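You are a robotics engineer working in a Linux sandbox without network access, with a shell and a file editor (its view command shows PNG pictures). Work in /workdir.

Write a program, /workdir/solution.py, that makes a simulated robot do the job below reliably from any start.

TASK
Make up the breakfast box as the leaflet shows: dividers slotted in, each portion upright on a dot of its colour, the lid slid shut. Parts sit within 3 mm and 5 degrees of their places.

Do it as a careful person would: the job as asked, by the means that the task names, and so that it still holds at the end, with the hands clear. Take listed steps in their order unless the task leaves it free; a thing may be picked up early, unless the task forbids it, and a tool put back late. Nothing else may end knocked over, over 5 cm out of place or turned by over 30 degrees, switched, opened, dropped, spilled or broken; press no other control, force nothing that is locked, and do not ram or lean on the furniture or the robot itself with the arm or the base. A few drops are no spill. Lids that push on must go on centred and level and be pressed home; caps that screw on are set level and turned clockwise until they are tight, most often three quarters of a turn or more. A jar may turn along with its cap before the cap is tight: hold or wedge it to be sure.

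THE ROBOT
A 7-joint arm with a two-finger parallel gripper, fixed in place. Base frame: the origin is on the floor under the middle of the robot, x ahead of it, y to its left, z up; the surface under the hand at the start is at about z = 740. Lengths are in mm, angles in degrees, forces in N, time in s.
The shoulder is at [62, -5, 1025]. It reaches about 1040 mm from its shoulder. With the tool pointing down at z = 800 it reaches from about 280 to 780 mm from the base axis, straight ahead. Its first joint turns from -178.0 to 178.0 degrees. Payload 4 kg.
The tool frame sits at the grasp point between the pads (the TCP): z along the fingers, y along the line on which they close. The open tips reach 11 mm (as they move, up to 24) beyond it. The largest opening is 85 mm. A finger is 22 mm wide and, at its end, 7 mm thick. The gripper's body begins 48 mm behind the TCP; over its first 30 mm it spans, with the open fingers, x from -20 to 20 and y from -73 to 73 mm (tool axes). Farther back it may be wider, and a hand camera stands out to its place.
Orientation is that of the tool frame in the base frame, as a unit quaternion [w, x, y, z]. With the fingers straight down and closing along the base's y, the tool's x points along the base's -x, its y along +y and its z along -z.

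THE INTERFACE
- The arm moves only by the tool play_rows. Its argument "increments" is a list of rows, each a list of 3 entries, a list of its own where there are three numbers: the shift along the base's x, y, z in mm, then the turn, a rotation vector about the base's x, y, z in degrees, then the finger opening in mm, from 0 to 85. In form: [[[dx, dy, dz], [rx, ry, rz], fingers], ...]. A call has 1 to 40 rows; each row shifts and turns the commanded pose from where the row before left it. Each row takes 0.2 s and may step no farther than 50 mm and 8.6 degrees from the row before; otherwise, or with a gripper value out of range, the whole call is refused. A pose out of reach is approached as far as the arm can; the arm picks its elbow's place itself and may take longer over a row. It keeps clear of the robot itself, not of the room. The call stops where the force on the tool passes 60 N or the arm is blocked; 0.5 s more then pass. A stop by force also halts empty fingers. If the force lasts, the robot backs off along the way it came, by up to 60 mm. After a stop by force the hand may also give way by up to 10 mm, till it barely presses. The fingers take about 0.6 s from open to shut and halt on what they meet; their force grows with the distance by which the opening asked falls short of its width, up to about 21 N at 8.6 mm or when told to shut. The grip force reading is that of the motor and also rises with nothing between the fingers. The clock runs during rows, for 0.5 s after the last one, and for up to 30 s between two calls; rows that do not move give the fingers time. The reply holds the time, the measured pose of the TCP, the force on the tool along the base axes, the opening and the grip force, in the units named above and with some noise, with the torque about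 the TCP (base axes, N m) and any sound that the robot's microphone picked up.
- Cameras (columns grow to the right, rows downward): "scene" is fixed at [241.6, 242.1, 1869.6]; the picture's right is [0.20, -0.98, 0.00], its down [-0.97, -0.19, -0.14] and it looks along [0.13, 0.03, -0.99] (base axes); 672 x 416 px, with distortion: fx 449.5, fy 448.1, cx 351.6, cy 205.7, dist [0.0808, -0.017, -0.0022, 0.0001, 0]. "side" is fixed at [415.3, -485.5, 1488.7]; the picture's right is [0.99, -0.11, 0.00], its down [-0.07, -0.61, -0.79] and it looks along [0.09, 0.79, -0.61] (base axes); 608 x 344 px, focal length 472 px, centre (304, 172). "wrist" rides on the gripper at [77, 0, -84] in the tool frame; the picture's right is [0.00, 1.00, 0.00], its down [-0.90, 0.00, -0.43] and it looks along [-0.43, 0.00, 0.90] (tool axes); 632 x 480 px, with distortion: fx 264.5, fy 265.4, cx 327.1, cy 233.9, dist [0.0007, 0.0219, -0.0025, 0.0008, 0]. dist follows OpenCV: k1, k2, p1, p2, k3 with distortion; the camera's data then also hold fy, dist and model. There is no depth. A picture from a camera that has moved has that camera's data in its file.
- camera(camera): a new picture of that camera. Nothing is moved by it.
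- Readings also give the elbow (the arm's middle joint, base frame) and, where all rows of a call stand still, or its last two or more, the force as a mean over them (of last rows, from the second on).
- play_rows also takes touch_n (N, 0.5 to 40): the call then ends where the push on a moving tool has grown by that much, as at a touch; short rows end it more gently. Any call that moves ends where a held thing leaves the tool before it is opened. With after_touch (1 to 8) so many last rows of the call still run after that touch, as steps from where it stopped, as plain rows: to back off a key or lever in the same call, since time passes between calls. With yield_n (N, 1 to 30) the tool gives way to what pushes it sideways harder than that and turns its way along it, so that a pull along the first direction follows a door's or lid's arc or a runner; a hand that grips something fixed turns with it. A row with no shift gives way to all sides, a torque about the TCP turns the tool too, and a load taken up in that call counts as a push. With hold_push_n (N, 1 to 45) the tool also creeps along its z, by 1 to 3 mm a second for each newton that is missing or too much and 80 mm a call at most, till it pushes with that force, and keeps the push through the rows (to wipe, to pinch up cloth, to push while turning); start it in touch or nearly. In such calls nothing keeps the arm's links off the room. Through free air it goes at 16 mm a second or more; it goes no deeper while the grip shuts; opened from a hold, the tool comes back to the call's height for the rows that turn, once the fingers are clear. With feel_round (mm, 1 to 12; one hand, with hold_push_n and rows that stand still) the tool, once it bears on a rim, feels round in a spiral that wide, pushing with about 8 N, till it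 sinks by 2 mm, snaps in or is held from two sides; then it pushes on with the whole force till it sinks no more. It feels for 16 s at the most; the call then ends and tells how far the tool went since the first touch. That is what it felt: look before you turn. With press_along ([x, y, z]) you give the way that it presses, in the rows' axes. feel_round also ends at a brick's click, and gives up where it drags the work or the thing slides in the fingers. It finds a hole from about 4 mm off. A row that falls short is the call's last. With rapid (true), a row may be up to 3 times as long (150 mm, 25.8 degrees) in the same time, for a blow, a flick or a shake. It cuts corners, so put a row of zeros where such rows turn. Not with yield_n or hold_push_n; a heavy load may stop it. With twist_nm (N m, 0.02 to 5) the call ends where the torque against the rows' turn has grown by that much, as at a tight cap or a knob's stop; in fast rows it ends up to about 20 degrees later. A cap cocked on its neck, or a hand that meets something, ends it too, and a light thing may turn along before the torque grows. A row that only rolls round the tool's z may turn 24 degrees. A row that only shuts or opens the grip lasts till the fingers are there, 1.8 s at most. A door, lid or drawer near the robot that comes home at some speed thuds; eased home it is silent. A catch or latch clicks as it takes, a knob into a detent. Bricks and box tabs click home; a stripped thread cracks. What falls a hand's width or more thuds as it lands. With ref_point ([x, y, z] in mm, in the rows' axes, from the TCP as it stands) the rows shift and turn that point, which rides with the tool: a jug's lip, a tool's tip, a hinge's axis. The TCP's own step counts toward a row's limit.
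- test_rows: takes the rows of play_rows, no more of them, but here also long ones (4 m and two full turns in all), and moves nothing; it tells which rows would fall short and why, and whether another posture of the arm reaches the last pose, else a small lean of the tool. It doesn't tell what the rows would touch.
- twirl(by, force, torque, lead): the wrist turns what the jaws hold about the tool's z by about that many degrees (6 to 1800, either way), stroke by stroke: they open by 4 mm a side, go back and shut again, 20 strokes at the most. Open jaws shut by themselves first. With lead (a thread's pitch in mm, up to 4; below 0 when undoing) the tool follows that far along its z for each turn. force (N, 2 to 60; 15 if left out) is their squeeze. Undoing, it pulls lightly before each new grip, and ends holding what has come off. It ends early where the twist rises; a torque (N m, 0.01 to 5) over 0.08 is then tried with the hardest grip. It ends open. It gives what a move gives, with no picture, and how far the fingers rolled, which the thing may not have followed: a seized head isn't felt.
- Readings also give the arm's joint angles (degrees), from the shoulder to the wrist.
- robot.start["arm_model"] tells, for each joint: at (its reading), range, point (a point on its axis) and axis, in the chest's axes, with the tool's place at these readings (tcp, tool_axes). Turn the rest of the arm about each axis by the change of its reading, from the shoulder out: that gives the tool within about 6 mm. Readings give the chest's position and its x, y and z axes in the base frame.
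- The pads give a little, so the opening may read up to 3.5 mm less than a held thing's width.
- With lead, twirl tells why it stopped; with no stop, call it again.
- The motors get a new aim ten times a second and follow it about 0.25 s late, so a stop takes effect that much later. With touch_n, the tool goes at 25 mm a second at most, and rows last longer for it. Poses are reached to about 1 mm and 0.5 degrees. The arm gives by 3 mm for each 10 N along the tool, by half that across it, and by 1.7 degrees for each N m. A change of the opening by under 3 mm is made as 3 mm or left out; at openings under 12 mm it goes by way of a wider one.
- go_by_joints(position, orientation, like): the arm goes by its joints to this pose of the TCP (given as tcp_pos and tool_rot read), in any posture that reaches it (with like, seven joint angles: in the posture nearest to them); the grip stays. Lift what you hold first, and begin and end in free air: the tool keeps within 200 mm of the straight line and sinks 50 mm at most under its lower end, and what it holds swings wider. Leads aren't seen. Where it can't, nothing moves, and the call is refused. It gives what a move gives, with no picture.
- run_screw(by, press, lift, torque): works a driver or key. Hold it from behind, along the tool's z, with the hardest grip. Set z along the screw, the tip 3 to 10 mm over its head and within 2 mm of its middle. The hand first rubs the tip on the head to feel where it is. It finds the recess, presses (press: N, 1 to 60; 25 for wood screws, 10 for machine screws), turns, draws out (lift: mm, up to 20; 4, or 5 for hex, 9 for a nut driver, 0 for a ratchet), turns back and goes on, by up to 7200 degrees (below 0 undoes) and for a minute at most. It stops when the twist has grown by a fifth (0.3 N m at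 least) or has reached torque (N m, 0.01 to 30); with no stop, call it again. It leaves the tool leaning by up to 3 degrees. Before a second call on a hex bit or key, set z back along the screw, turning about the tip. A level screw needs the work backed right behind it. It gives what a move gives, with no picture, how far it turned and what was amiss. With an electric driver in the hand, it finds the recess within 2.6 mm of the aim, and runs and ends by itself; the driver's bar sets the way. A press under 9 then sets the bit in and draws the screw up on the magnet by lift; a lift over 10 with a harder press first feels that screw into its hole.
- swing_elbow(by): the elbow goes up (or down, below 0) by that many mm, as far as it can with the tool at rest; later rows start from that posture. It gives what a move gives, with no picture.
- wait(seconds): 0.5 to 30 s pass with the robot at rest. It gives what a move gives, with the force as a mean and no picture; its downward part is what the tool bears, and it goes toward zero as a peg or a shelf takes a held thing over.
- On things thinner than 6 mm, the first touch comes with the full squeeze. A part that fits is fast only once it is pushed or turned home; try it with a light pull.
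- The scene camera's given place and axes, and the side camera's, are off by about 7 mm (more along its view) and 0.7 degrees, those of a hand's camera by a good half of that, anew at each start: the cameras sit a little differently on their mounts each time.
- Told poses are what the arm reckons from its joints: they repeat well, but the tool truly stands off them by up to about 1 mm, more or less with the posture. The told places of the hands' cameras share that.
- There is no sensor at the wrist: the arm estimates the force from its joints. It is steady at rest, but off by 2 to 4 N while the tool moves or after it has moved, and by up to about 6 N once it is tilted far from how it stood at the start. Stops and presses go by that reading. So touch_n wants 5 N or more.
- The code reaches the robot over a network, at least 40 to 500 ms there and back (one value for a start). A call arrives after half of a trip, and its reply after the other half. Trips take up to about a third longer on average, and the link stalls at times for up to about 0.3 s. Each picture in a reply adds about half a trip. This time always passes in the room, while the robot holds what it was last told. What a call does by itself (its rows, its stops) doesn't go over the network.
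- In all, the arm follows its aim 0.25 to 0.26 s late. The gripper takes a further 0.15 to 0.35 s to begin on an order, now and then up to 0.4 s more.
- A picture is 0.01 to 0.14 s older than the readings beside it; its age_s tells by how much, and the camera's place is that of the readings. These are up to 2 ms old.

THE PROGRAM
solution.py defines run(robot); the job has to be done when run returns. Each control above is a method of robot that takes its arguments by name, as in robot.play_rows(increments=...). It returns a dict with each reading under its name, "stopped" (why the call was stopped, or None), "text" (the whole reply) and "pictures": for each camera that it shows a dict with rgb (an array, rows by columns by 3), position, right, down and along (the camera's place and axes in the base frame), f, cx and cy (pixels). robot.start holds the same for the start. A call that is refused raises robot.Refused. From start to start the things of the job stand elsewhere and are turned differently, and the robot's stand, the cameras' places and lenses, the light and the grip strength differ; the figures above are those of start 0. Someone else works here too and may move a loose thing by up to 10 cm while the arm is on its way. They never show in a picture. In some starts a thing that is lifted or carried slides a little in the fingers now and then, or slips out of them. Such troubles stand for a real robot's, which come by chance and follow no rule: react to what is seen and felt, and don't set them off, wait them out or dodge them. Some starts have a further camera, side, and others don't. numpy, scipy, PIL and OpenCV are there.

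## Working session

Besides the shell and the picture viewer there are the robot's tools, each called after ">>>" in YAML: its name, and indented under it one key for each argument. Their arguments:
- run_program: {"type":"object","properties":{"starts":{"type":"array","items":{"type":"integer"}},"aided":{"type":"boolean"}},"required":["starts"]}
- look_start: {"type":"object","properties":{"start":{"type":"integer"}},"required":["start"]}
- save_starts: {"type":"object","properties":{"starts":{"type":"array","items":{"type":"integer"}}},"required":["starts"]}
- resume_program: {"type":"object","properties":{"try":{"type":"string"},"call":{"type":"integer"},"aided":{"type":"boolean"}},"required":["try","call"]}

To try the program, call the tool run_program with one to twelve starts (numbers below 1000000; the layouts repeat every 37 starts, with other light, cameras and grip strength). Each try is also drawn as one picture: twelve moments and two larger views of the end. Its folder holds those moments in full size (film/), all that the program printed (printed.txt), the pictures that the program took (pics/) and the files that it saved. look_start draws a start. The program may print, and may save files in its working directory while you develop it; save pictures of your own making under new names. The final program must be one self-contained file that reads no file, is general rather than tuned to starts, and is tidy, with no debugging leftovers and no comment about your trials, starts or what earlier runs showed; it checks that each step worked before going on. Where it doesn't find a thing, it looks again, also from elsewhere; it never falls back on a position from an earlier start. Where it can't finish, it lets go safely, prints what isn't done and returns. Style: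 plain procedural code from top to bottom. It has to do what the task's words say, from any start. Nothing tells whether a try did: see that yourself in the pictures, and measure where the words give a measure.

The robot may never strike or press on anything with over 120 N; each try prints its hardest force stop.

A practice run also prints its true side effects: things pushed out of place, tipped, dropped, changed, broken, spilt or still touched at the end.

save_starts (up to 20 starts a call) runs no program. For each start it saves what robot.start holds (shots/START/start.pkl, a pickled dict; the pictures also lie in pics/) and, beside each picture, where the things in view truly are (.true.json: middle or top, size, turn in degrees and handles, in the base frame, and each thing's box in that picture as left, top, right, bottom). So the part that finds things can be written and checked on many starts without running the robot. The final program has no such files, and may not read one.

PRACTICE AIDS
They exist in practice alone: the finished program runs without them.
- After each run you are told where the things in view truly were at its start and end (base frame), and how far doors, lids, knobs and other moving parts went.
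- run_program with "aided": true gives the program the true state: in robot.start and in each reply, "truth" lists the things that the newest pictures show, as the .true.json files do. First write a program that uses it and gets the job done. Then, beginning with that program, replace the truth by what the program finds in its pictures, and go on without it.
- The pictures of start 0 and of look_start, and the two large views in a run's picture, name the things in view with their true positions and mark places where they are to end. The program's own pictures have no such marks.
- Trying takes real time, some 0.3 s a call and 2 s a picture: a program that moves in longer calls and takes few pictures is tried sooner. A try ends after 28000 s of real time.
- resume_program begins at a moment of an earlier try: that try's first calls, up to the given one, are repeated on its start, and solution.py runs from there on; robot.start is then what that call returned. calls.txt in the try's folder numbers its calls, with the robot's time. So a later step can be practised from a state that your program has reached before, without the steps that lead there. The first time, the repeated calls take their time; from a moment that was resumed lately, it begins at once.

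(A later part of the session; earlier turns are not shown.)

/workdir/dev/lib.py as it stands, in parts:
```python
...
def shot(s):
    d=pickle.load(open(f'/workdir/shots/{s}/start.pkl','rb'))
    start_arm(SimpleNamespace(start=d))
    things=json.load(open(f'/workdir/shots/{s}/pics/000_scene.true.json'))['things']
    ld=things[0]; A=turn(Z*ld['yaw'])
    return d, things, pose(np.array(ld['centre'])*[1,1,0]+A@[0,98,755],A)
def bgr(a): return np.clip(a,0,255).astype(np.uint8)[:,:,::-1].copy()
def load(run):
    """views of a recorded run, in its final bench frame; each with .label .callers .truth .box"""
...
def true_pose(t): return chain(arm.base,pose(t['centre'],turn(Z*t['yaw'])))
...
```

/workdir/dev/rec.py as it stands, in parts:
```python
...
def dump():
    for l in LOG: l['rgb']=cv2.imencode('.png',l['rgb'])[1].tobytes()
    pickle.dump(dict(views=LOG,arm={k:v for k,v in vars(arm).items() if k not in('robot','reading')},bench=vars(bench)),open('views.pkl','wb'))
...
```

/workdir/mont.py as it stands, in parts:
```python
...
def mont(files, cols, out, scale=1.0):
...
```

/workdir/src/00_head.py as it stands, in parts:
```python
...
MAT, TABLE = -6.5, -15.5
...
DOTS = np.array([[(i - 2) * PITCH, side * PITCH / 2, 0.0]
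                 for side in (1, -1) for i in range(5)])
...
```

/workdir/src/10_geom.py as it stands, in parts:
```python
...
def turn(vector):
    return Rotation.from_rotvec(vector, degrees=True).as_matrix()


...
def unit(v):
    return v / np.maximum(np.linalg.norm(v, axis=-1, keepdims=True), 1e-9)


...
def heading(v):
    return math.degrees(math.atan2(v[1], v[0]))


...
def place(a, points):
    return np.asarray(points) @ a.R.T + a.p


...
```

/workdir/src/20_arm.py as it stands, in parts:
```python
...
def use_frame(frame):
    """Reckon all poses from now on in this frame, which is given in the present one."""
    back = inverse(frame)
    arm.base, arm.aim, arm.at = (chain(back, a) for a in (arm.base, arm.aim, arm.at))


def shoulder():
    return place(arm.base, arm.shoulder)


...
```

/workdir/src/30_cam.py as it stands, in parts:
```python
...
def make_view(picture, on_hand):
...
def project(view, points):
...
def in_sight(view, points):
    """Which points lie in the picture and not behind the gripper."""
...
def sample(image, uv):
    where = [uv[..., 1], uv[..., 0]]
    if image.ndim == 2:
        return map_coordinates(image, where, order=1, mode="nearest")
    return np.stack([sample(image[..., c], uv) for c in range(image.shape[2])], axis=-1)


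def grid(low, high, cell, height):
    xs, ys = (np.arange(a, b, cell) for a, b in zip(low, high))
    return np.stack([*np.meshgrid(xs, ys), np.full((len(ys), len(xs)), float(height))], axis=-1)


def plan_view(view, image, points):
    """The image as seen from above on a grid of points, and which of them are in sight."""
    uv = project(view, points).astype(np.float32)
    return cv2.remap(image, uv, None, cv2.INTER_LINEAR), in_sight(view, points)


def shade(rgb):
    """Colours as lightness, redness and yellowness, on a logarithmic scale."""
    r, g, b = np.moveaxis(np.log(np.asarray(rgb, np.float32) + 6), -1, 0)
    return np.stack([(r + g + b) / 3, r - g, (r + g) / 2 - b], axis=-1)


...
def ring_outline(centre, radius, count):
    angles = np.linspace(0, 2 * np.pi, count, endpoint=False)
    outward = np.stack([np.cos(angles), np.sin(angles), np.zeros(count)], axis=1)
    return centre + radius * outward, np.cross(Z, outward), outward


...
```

View /workdir/runs/010_start26/film.png

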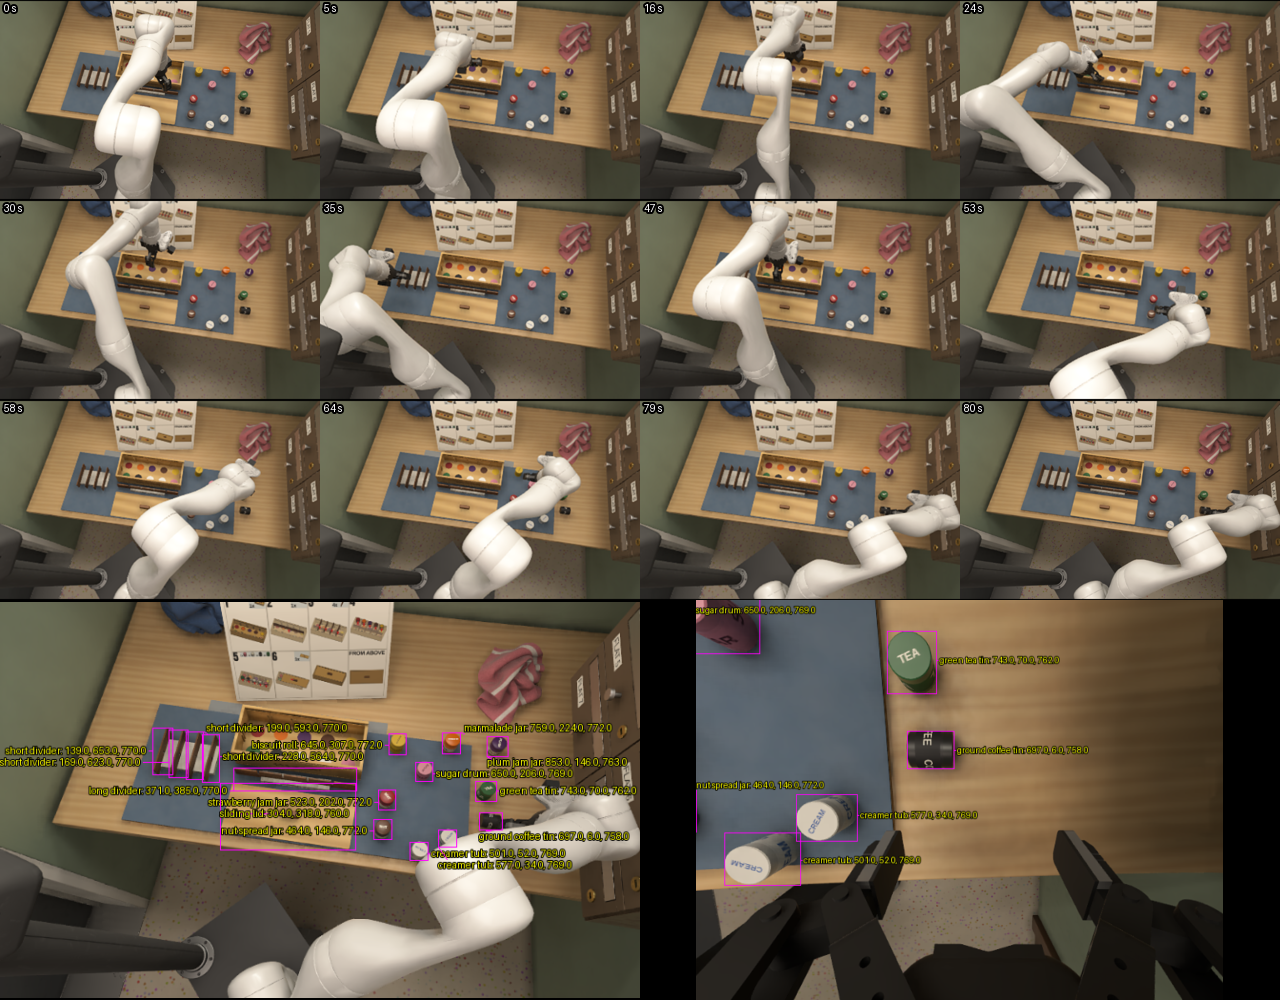

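```bash
cd /workdir/dev; cat > t7.py <<'E'
from lib import *
for r in ('31','23','15','34','33','7','19','26'):
    V=load('010_start'+r); v=V[-1]
    print(r,v.tool.p,'wrist',v.tool.p-309.5*v.tool.R[:,2],'cam',v.camera.p,'yaw',round(heading(v.tool.R[:,0])),'sh',shoulder())
    if r=='23':
        for v in V:
            t=[t for t in v.truth if t['name'].startswith('marm')]
            print('   ',v.label,v.time,t and t[0]['centre'])
E
python3 t7.py; tail -4 ../runs/010_start26/calls.txt | cut -c1-400
```

```text
31 [536.14 -61.63 132.93] wrist [ 526.44 -144.11  431.08] cam [532.82 -16.18 226.33] yaw 90 sh [   2.7  -541.52  269.41]
23 [ 535.42 -237.26  132.23] wrist [ 525.23 -319.54  430.42] cam [ 529.34 -185.79  239.74] yaw 90 sh [  50.34 -640.55  269.5 ]
     0.0 [745.0, 231.0, 772.0]
     0.0 [745.0, 231.0, 772.0]
     0.0 [745.0, 231.0, 772.0]
    cal 6.5 [745.0, 231.0, 772.0]
    cal 11.9 [745.0, 231.0, 772.0]
    cal 15.8 [745.0, 231.0, 772.0]
    cal 19.9 [745.0, 231.0, 772.0]
    cal 24.2 [745.0, 231.0, 772.0]
    cal 28.7 [745.0, 231.0, 772.0]
    short 34.4 [745.0, 231.0, 772.0]
    short 37.1 [745.0, 231.0, 772.0]
    long 41.1 [745.0, 231.0, 772.0]
    long 46.0 [745.0, 231.0, 772.0]
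    survey 51.2 [745.0, 231.0, 772.0]
    survey 54.6 [745.0, 231.0, 772.0]
    survey 58.3 [745.0, 231.0, 772.0]
    survey 62.4 [745.0, 231.0, 772.0]
    close 66.0 [745.0, 231.0, 772.0]
    close 72.0 [711.0, 140.0, 772.0]
    close 77.7 [711.0, 140.0, 772.0]
    close 81.2 [711.0, 140.0, 772.0]
    close 87.1 [711.0, 140.0, 772.0]
    close 93.0 [711.0, 140.0, 772.0]
15 [529.97 -13.65 126.53] wrist [ 512.65 -118.27  417.29] cam [535.58  29.6  221.82] yaw 80 sh [  58.43 -639.34  270.24]
34 [516.8  -50.92 138.13] wrist [ 518.14 -131.76  436.88] cam [513.72   0.92 241.32] yaw 90 sh [  51.96 -640.55  269.98]
33 [535.61  13.55 133.2 ] wrist [525.61 -69.86 431.08] cam [533.61  66.   233.87] yaw 90 sh [ 102.99 -540.81  269.79]
7 [535.03  19.55 131.23] wrist [532.03 -62.64 429.61] cam [537.31  73.39 235.17] yaw 90 sh [ 152.09 -591.05  269.71]
19 [ 534.51 -106.14  132.81] wrist [ 532.69 -187.26  431.48] cam [535.52 -56.37 232.64] yaw 90 sh [  52.23 -640.36  269.43]
26 [ 536.68 -194.89  132.41] wrist [ 523.17 -277.61  430.35] cam [ 527.77 -144.98  238.13] yaw 90 sh [  52.02 -590.87  269.07]
48 74.1 s camera
49 78.7 s play_rows
50 79.8 s wait
51 80.0 s camera
```

```bash
cd /workdir/dev; cat > t8.py <<'E'
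from lib import *
ims=[]
S=[]
for s in range(37):
    d,things,B=shot(s); use_frame(B)
    for c in ('scene','side'):
        v=make_view(d['pictures'][c],False)
        if in_sight(v,np.array([[600,-100,400.],[600,100,300]])).all(): S.append((s,c,v)); print(s,c,v.camera.p.round())
for u in (570,600,630):
  for s,c,v in S[:6]:
    G=grid((-400,-50),(400,800),2.6,0); G=np.stack([G[...,2]+u,-G[...,0],G[...,1]],-1)
    im,ok=plan_view(v,v.rgb,G); im=bgr(im[::-1]); im[::38,::3]=(0,0,255); im[::3,::38]=(0,0,255); ims.append(im)
mont(ims,min(6,len(S)),'../v/a.png')
E
python3 t8.py
```

```text
0 side [ 647. -682.  734.]
2 scene [ 431. -398. 1338.]
2 side [ 611. -509.  760.]
4 scene [ 274. -344. 1076.]
5 scene [ 217. -405. 1085.]
8 scene [ 321. -521. 1382.]
9 scene [ 167.  169. 1423.]
9 side [ 667. -710.  501.]
10 side [ 763. -849. 1521.]
14 scene [ 201. -553. 1375.]
14 side [ 713. -745. 1096.]
15 side [ 697. -563.  676.]
16 side [ 569. -439.  890.]
22 scene [ 306. -495. 1366.]
23 scene [ 266. -437. 1044.]
24 side [ 563. -689.  646.]
27 scene [ 303. -321. 1065.]
29 scene [  30.  -41. 1120.]
31 side [ 616. -672.  723.]
34 side [ 566. -690. 1227.]
```

View /workdir/v/a.png

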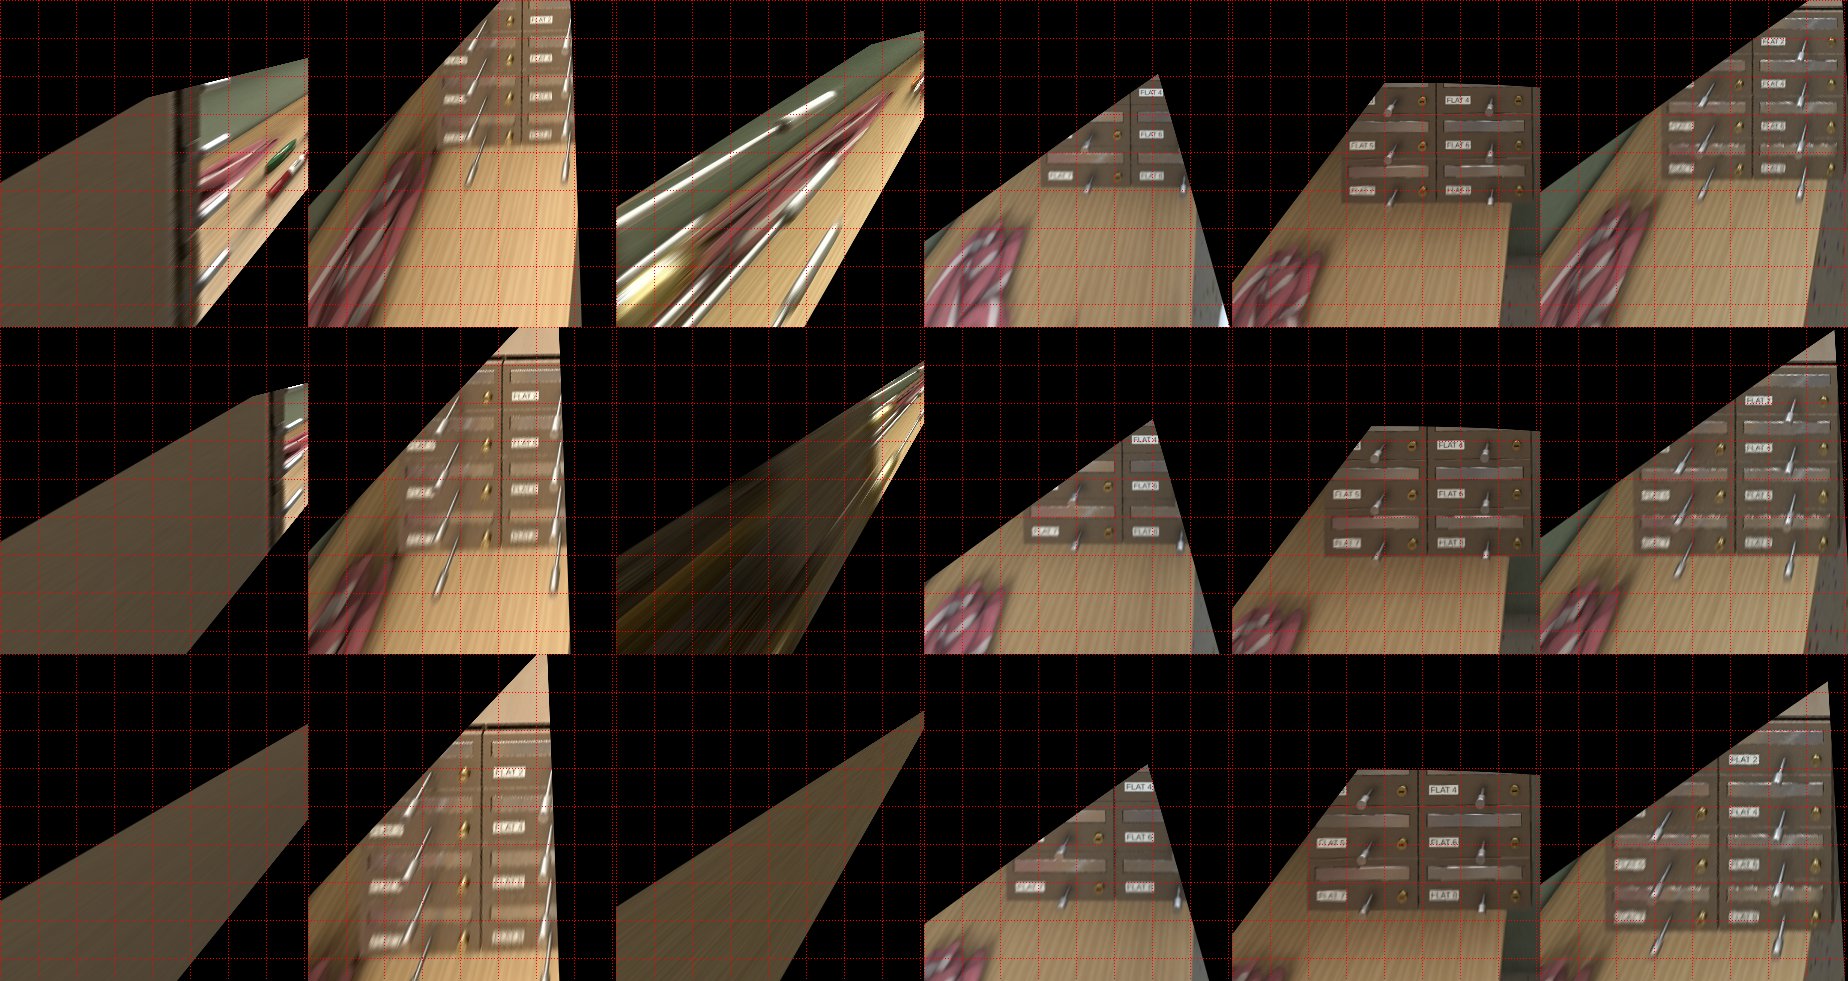

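```bash
cd /workdir
cd dev; cat > t9.py <<'E'
from lib import *
ims=[]
for r in ('009_start17','009_start6')+tuple('010_start'+r for r in ('31','23','15','34','33','7','19','26')):
    V=load(r)
    print(r,[np.median(sample(v.rgb,project(v,ring_outline(DOTS[7],10,12)[0])),0).round() for v in V if v.label=='cal'])
    C=[v for v in V if v.label=='close']; L=[t for t in V[0].truth if t['tilt']>5]
    for k,v in enumerate(C):
        if k%3==2: continue
        u,w=project(v,true_pose(L[k//3]).p).astype(int)
        ims.append(cv2.resize(bgr(cv2.getRectSubPix(v.rgb.astype(np.uint8),(90,90),(int(u),int(w)))),None,fx=2.2,fy=2.2,interpolation=cv2.INTER_CUBIC))
mont(ims,8,'../v/a.png')
E
python3 t9.py
```

```text
009_start17 [array([209., 200., 189.], dtype=float32), array([195., 185., 171.], dtype=float32), array([192., 181., 166.], dtype=float32), array([194., 185., 172.], dtype=float32), array([206., 198., 185.], dtype=float32), array([181., 171., 156.], dtype=float32)]
009_start6 [array([240., 238., 224.], dtype=float32), array([197., 192., 172.], dtype=float32), array([219., 215., 195.], dtype=float32), array([230., 225., 205.], dtype=float32), array([221., 219., 204.], dtype=float32), array([215., 210., 190.], dtype=float32)]
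010_start31 [array([199., 201., 199.], dtype=float32), array([171., 171., 163.], dtype=float32), array([153., 151., 143.], dtype=float32), array([194., 195., 189.], dtype=float32), array([194., 197., 194.], dtype=float32), array([161., 158., 150.], dtype=float32)]
010_start23 [array([253., 242., 222.], dtype=float32), array([180., 170., 152.], dtype=float32), array([182., 171., 154.], dtype=float32), array([213., 203., 186.], dtype=float32), array([229., 220., 200.], dtype=float32), array([173., 163., 146.], dtype=float32)]
010_start15 [array([238., 223., 206.], dtype=float32), array([202., 189., 172.], dtype=float32), array([206., 194., 176.], dtype=float32), array([180., 170., 156.], dtype=float32), array([231., 218., 200.], dtype=float32), array([196., 183., 167.], dtype=float32)]
010_start34 [array([203., 195., 186.], dtype=float32), array([176., 161., 147.], dtype=float32), array([168., 152., 139.], dtype=float32), array([180., 172., 163.], dtype=float32), array([197., 190., 181.], dtype=float32), array([162., 151., 138.], dtype=float32)]
010_start33 [array([255., 253., 234.], dtype=float32), array([255., 255., 227.], dtype=float32), array([247., 208., 178.], dtype=float32), array([255., 255., 241.], dtype=float32), array([255., 244., 225.], dtype=float32), array([249., 210., 179.], dtype=float32)]
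010_start7 [array([248., 238., 216.], dtype=float32), array([214., 203., 182.], dtype=float32), array([196., 186., 168.], dtype=float32), array([220., 211., 190.], dtype=float32), array([255., 254., 236.], dtype=float32), array([201., 191., 172.], dtype=float32)]
010_start19 [array([254., 248., 224.], dtype=float32), array([205., 195., 173.], dtype=float32), array([186., 176., 158.], dtype=float32), array([249., 239., 215.], dtype=float32), array([243., 233., 211.], dtype=float32), array([218., 208., 186.], dtype=float32)]
010_start26 [array([209., 185., 162.], dtype=float32), array([191., 168., 145.], dtype=float32), array([186., 163., 142.], dtype=float32), array([220., 193., 168.], dtype=float32), array([219., 195., 169.], dtype=float32), array([180., 157., 136.], dtype=float32)]
```

View /workdir/v/a.png

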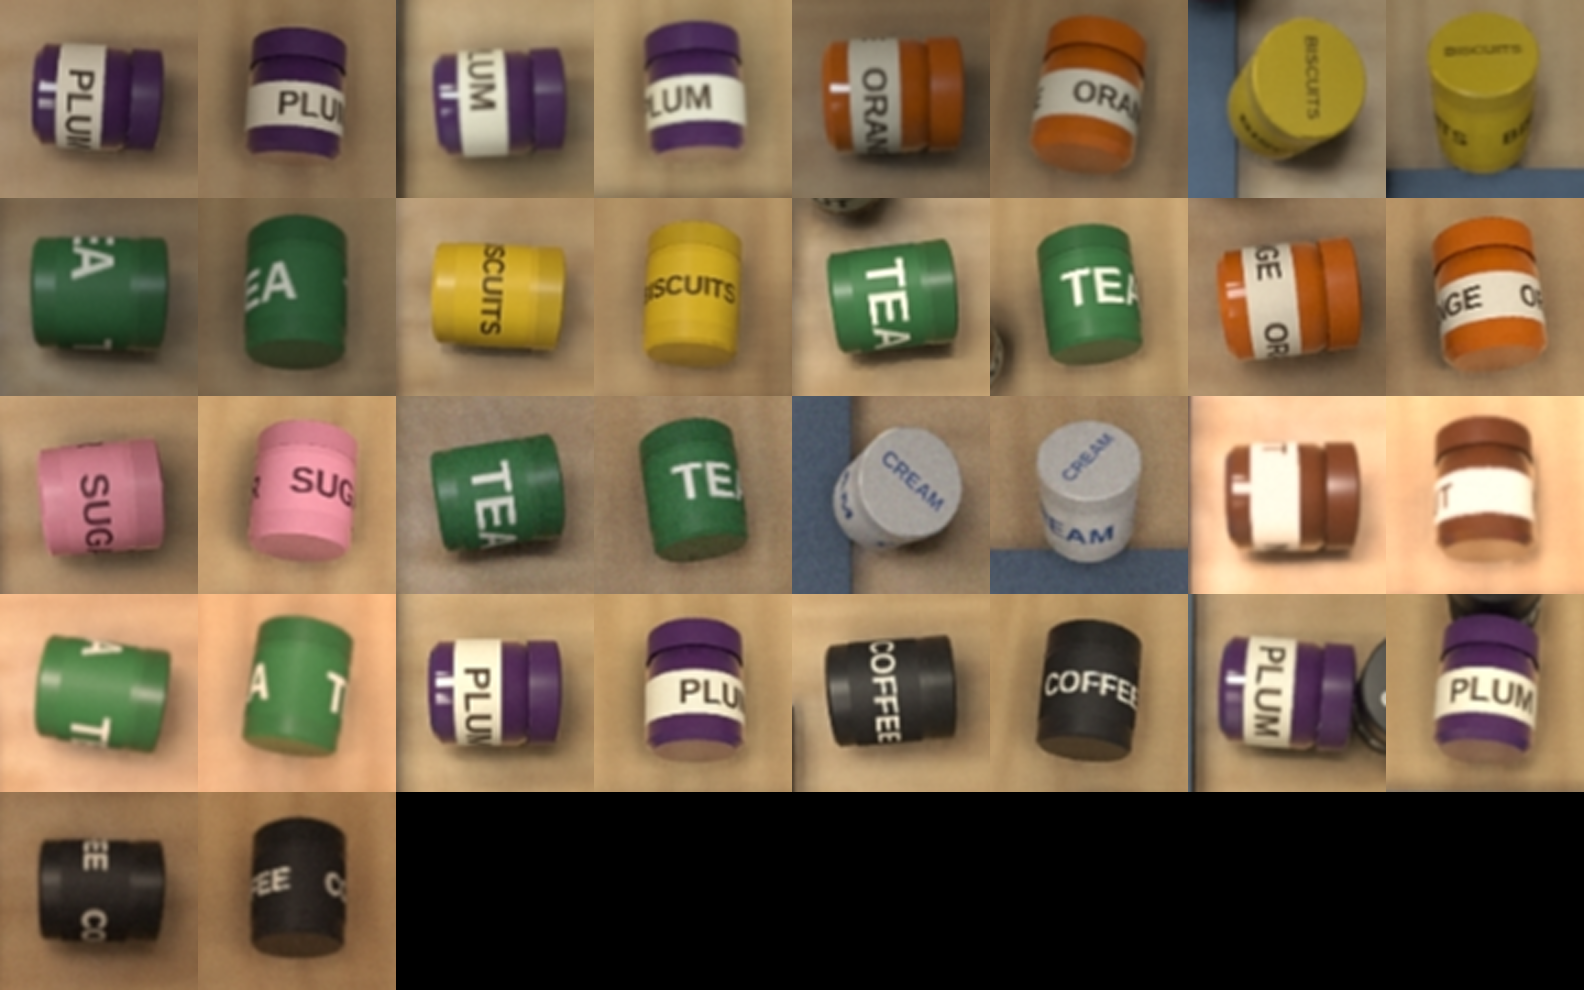

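```bash
cd /workdir/dev; cat >> lib.py <<'E'
RUNS=('009_start17','009_start6')+tuple('010_start'+r for r in ('31','23','15','34','33','7','19','26'))
NAMES={'stra':'red','marm':'orange','plum':'purple','nut ':'brown','bisc':'yellow','gree':'green','grou':'black','crea':'white','suga':'pink'}
def true_portions(truth):
    out=[]
    for t in truth:
        if t['name'][:4] in NAMES:
            P=true_pose(t); a=Z
            if t['tilt']>60: a=P.R[:,1]*np.sign(P.R[0,1])
            elif t['tilt']>5: a=turn(Y*t['tilt'])@Z
            out.append((NAMES[t['name'][:4]],P.p,a,t['size'][0]/2,t['size'][2],t['tilt']))
    return out
def white_gain(V):
    c=np.array([np.median(sample(v.rgb,project(v,ring_outline(DOTS[k],10,12)[0])),0) for v in V if v.label=='cal' for k in (7,8)])
    c=c[np.argsort(c.max(1))[:4]].mean(0); return (c.mean()/c).astype(np.float32)
E
cat > t10.py <<'E'
from lib import *
rng=np.random.default_rng(0)
D={}
for ri,r in enumerate(RUNS):
    V=load(r); g=white_gain(V); print(r,g)
    for v in V:
        if v.label not in('survey','close','short','long') or not v.on_hand: continue
        S=shade(cv2.GaussianBlur(v.rgb,(0,0),0.8)*g); S[...,0]-=np.median(S[:260,:,0])
        for c,p,a,rad,h,tl in true_portions(v.truth):
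            b=unit(np.cross(a,[1,.1,0.03])); e=np.cross(a,b)
            th=rng.uniform(0,6.28,60); n=np.cos(th)[:,None]*b+np.sin(th)[:,None]*e
            top=p+a*h/2+n*rng.uniform(8,15,(60,1)); zz=rng.uniform(-.42,.42,(60,1)); side=p+n*rad+a*h*zz
            ok=(np.sum(unit(v.camera.p-side)*n,1)>.35)&in_sight(v,side)&((zz[:,0]>.17)|(zz[:,0]<-.3))
            D.setdefault(c,[]).append(np.c_[sample(S,project(v,side[ok])),np.full(ok.sum(),ri)])
            if a[2]>.5:
                ok=in_sight(v,top); D[c].append(np.c_[sample(S,project(v,top[ok])),np.full(ok.sum(),ri)][:25])
        P=true_portions(v.truth)
        for c,lo,hi in (('mat',(190,-250,MAT),(440,60,MAT)),('wood',(470,-280,TABLE),(600,120,TABLE))):
            q=rng.uniform(lo,hi,(200,3)); ok=in_sight(v,q)
            for _,p,*_ in P: ok&=np.linalg.norm(np.cross(p-v.camera.p,unit(q-v.camera.p)),axis=1)>32
            D.setdefault(c,[]).append(np.c_[sample(S,project(v,q[ok])),np.full(ok.sum(),ri)])
        if v.label in('short','long'):
            for t in v.truth[:5]:
                if 'divider' in t['name']:
                    q=place(true_pose(t),np.c_[rng.uniform(-28,28,20),np.zeros(20),rng.uniform(8,17,20)]); ok=in_sight(v,q)
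                    D.setdefault('walnut',[]).append(np.c_[sample(S,project(v,q[ok])),np.full(ok.sum(),ri)])
D={k:np.vstack(x) for k,x in D.items()}
pickle.dump(D,open('cols.pkl','wb'))
col=dict(red=(0,0,220),orange=(0,130,255),purple=(160,0,130),brown=(30,70,120),yellow=(0,220,230),green=(0,150,0),black=(0,0,0),white=(255,255,255),pink=(200,150,255),mat=(220,120,40),wood=(120,180,200),walnut=(200,200,0))
A=np.full((800,800,3),150,np.uint8);B=A.copy()
for k,x in D.items():
    print(k,len(x),np.percentile(x[:,:3],[10,50,90],axis=0).T.round(2).tolist())
    for L,r,y,_ in x[rng.permutation(len(x))[:1200]]:
        cv2.circle(A,(int(330+r*270),int(560-y*270)),1,col[k],-1); cv2.circle(B,(int(330+r*270),int(250-L*250)),1,col[k],-1)
mont([A,B],2,'../v/a.png')
E
python3 t10.py
```

```text
009_start17 [0.94 0.99 1.08]
009_start6 [0.95 0.97 1.09]
010_start31 [0.98 0.99 1.04]
010_start23 [0.93 0.99 1.1 ]
010_start15 [0.93 0.99 1.09]
010_start34 [0.92 1.   1.09]
010_start33 [0.9  1.   1.12]
010_start7 [0.93 0.98 1.1 ]
010_start19 [0.93 0.98 1.1 ]
010_start26 [0.88 1.   1.16]
red 1890 [[-0.83, -0.26, 0.2], [0.26, 0.69, 1.07], [0.09, 0.32, 0.55]]
orange 1450 [[-0.7, -0.02, 0.34], [0.2, 0.48, 0.61], [0.25, 0.74, 1.37]]
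purple 1191 [[-0.79, -0.27, 0.3], [0.04, 0.26, 0.46], [-0.43, -0.28, -0.07]]
brown 1317 [[-0.85, -0.31, 0.16], [0.06, 0.24, 0.36], [0.02, 0.22, 0.43]]
yellow 1558 [[-0.45, 0.11, 0.33], [0.08, 0.13, 0.16], [0.5, 0.93, 1.3]]
green 1256 [[-0.76, -0.36, 0.13], [-0.56, -0.4, -0.19], [0.04, 0.1, 0.23]]
black 1597 [[-1.19, -0.52, 0.09], [-0.05, -0.01, 0.07], [-0.11, -0.03, 0.06]]
white 3041 [[-0.13, 0.56, 0.73], [-0.06, -0.03, -0.01], [-0.11, -0.05, -0.01]]
pink 1542 [[-0.32, 0.36, 0.54], [0.21, 0.31, 0.39], [-0.07, -0.01, 0.04]]
mat 8029 [[-0.23, -0.05, 0.06], [-0.2, -0.17, -0.13], [-0.32, -0.27, -0.23]]
wood 10777 [[0.04, 0.19, 0.34], [0.1, 0.14, 0.17], [0.24, 0.32, 0.37]]
walnut 2917 [[-0.78, -0.27, -0.03], [0.16, 0.22, 0.3], [0.19, 0.29, 0.45]]
```

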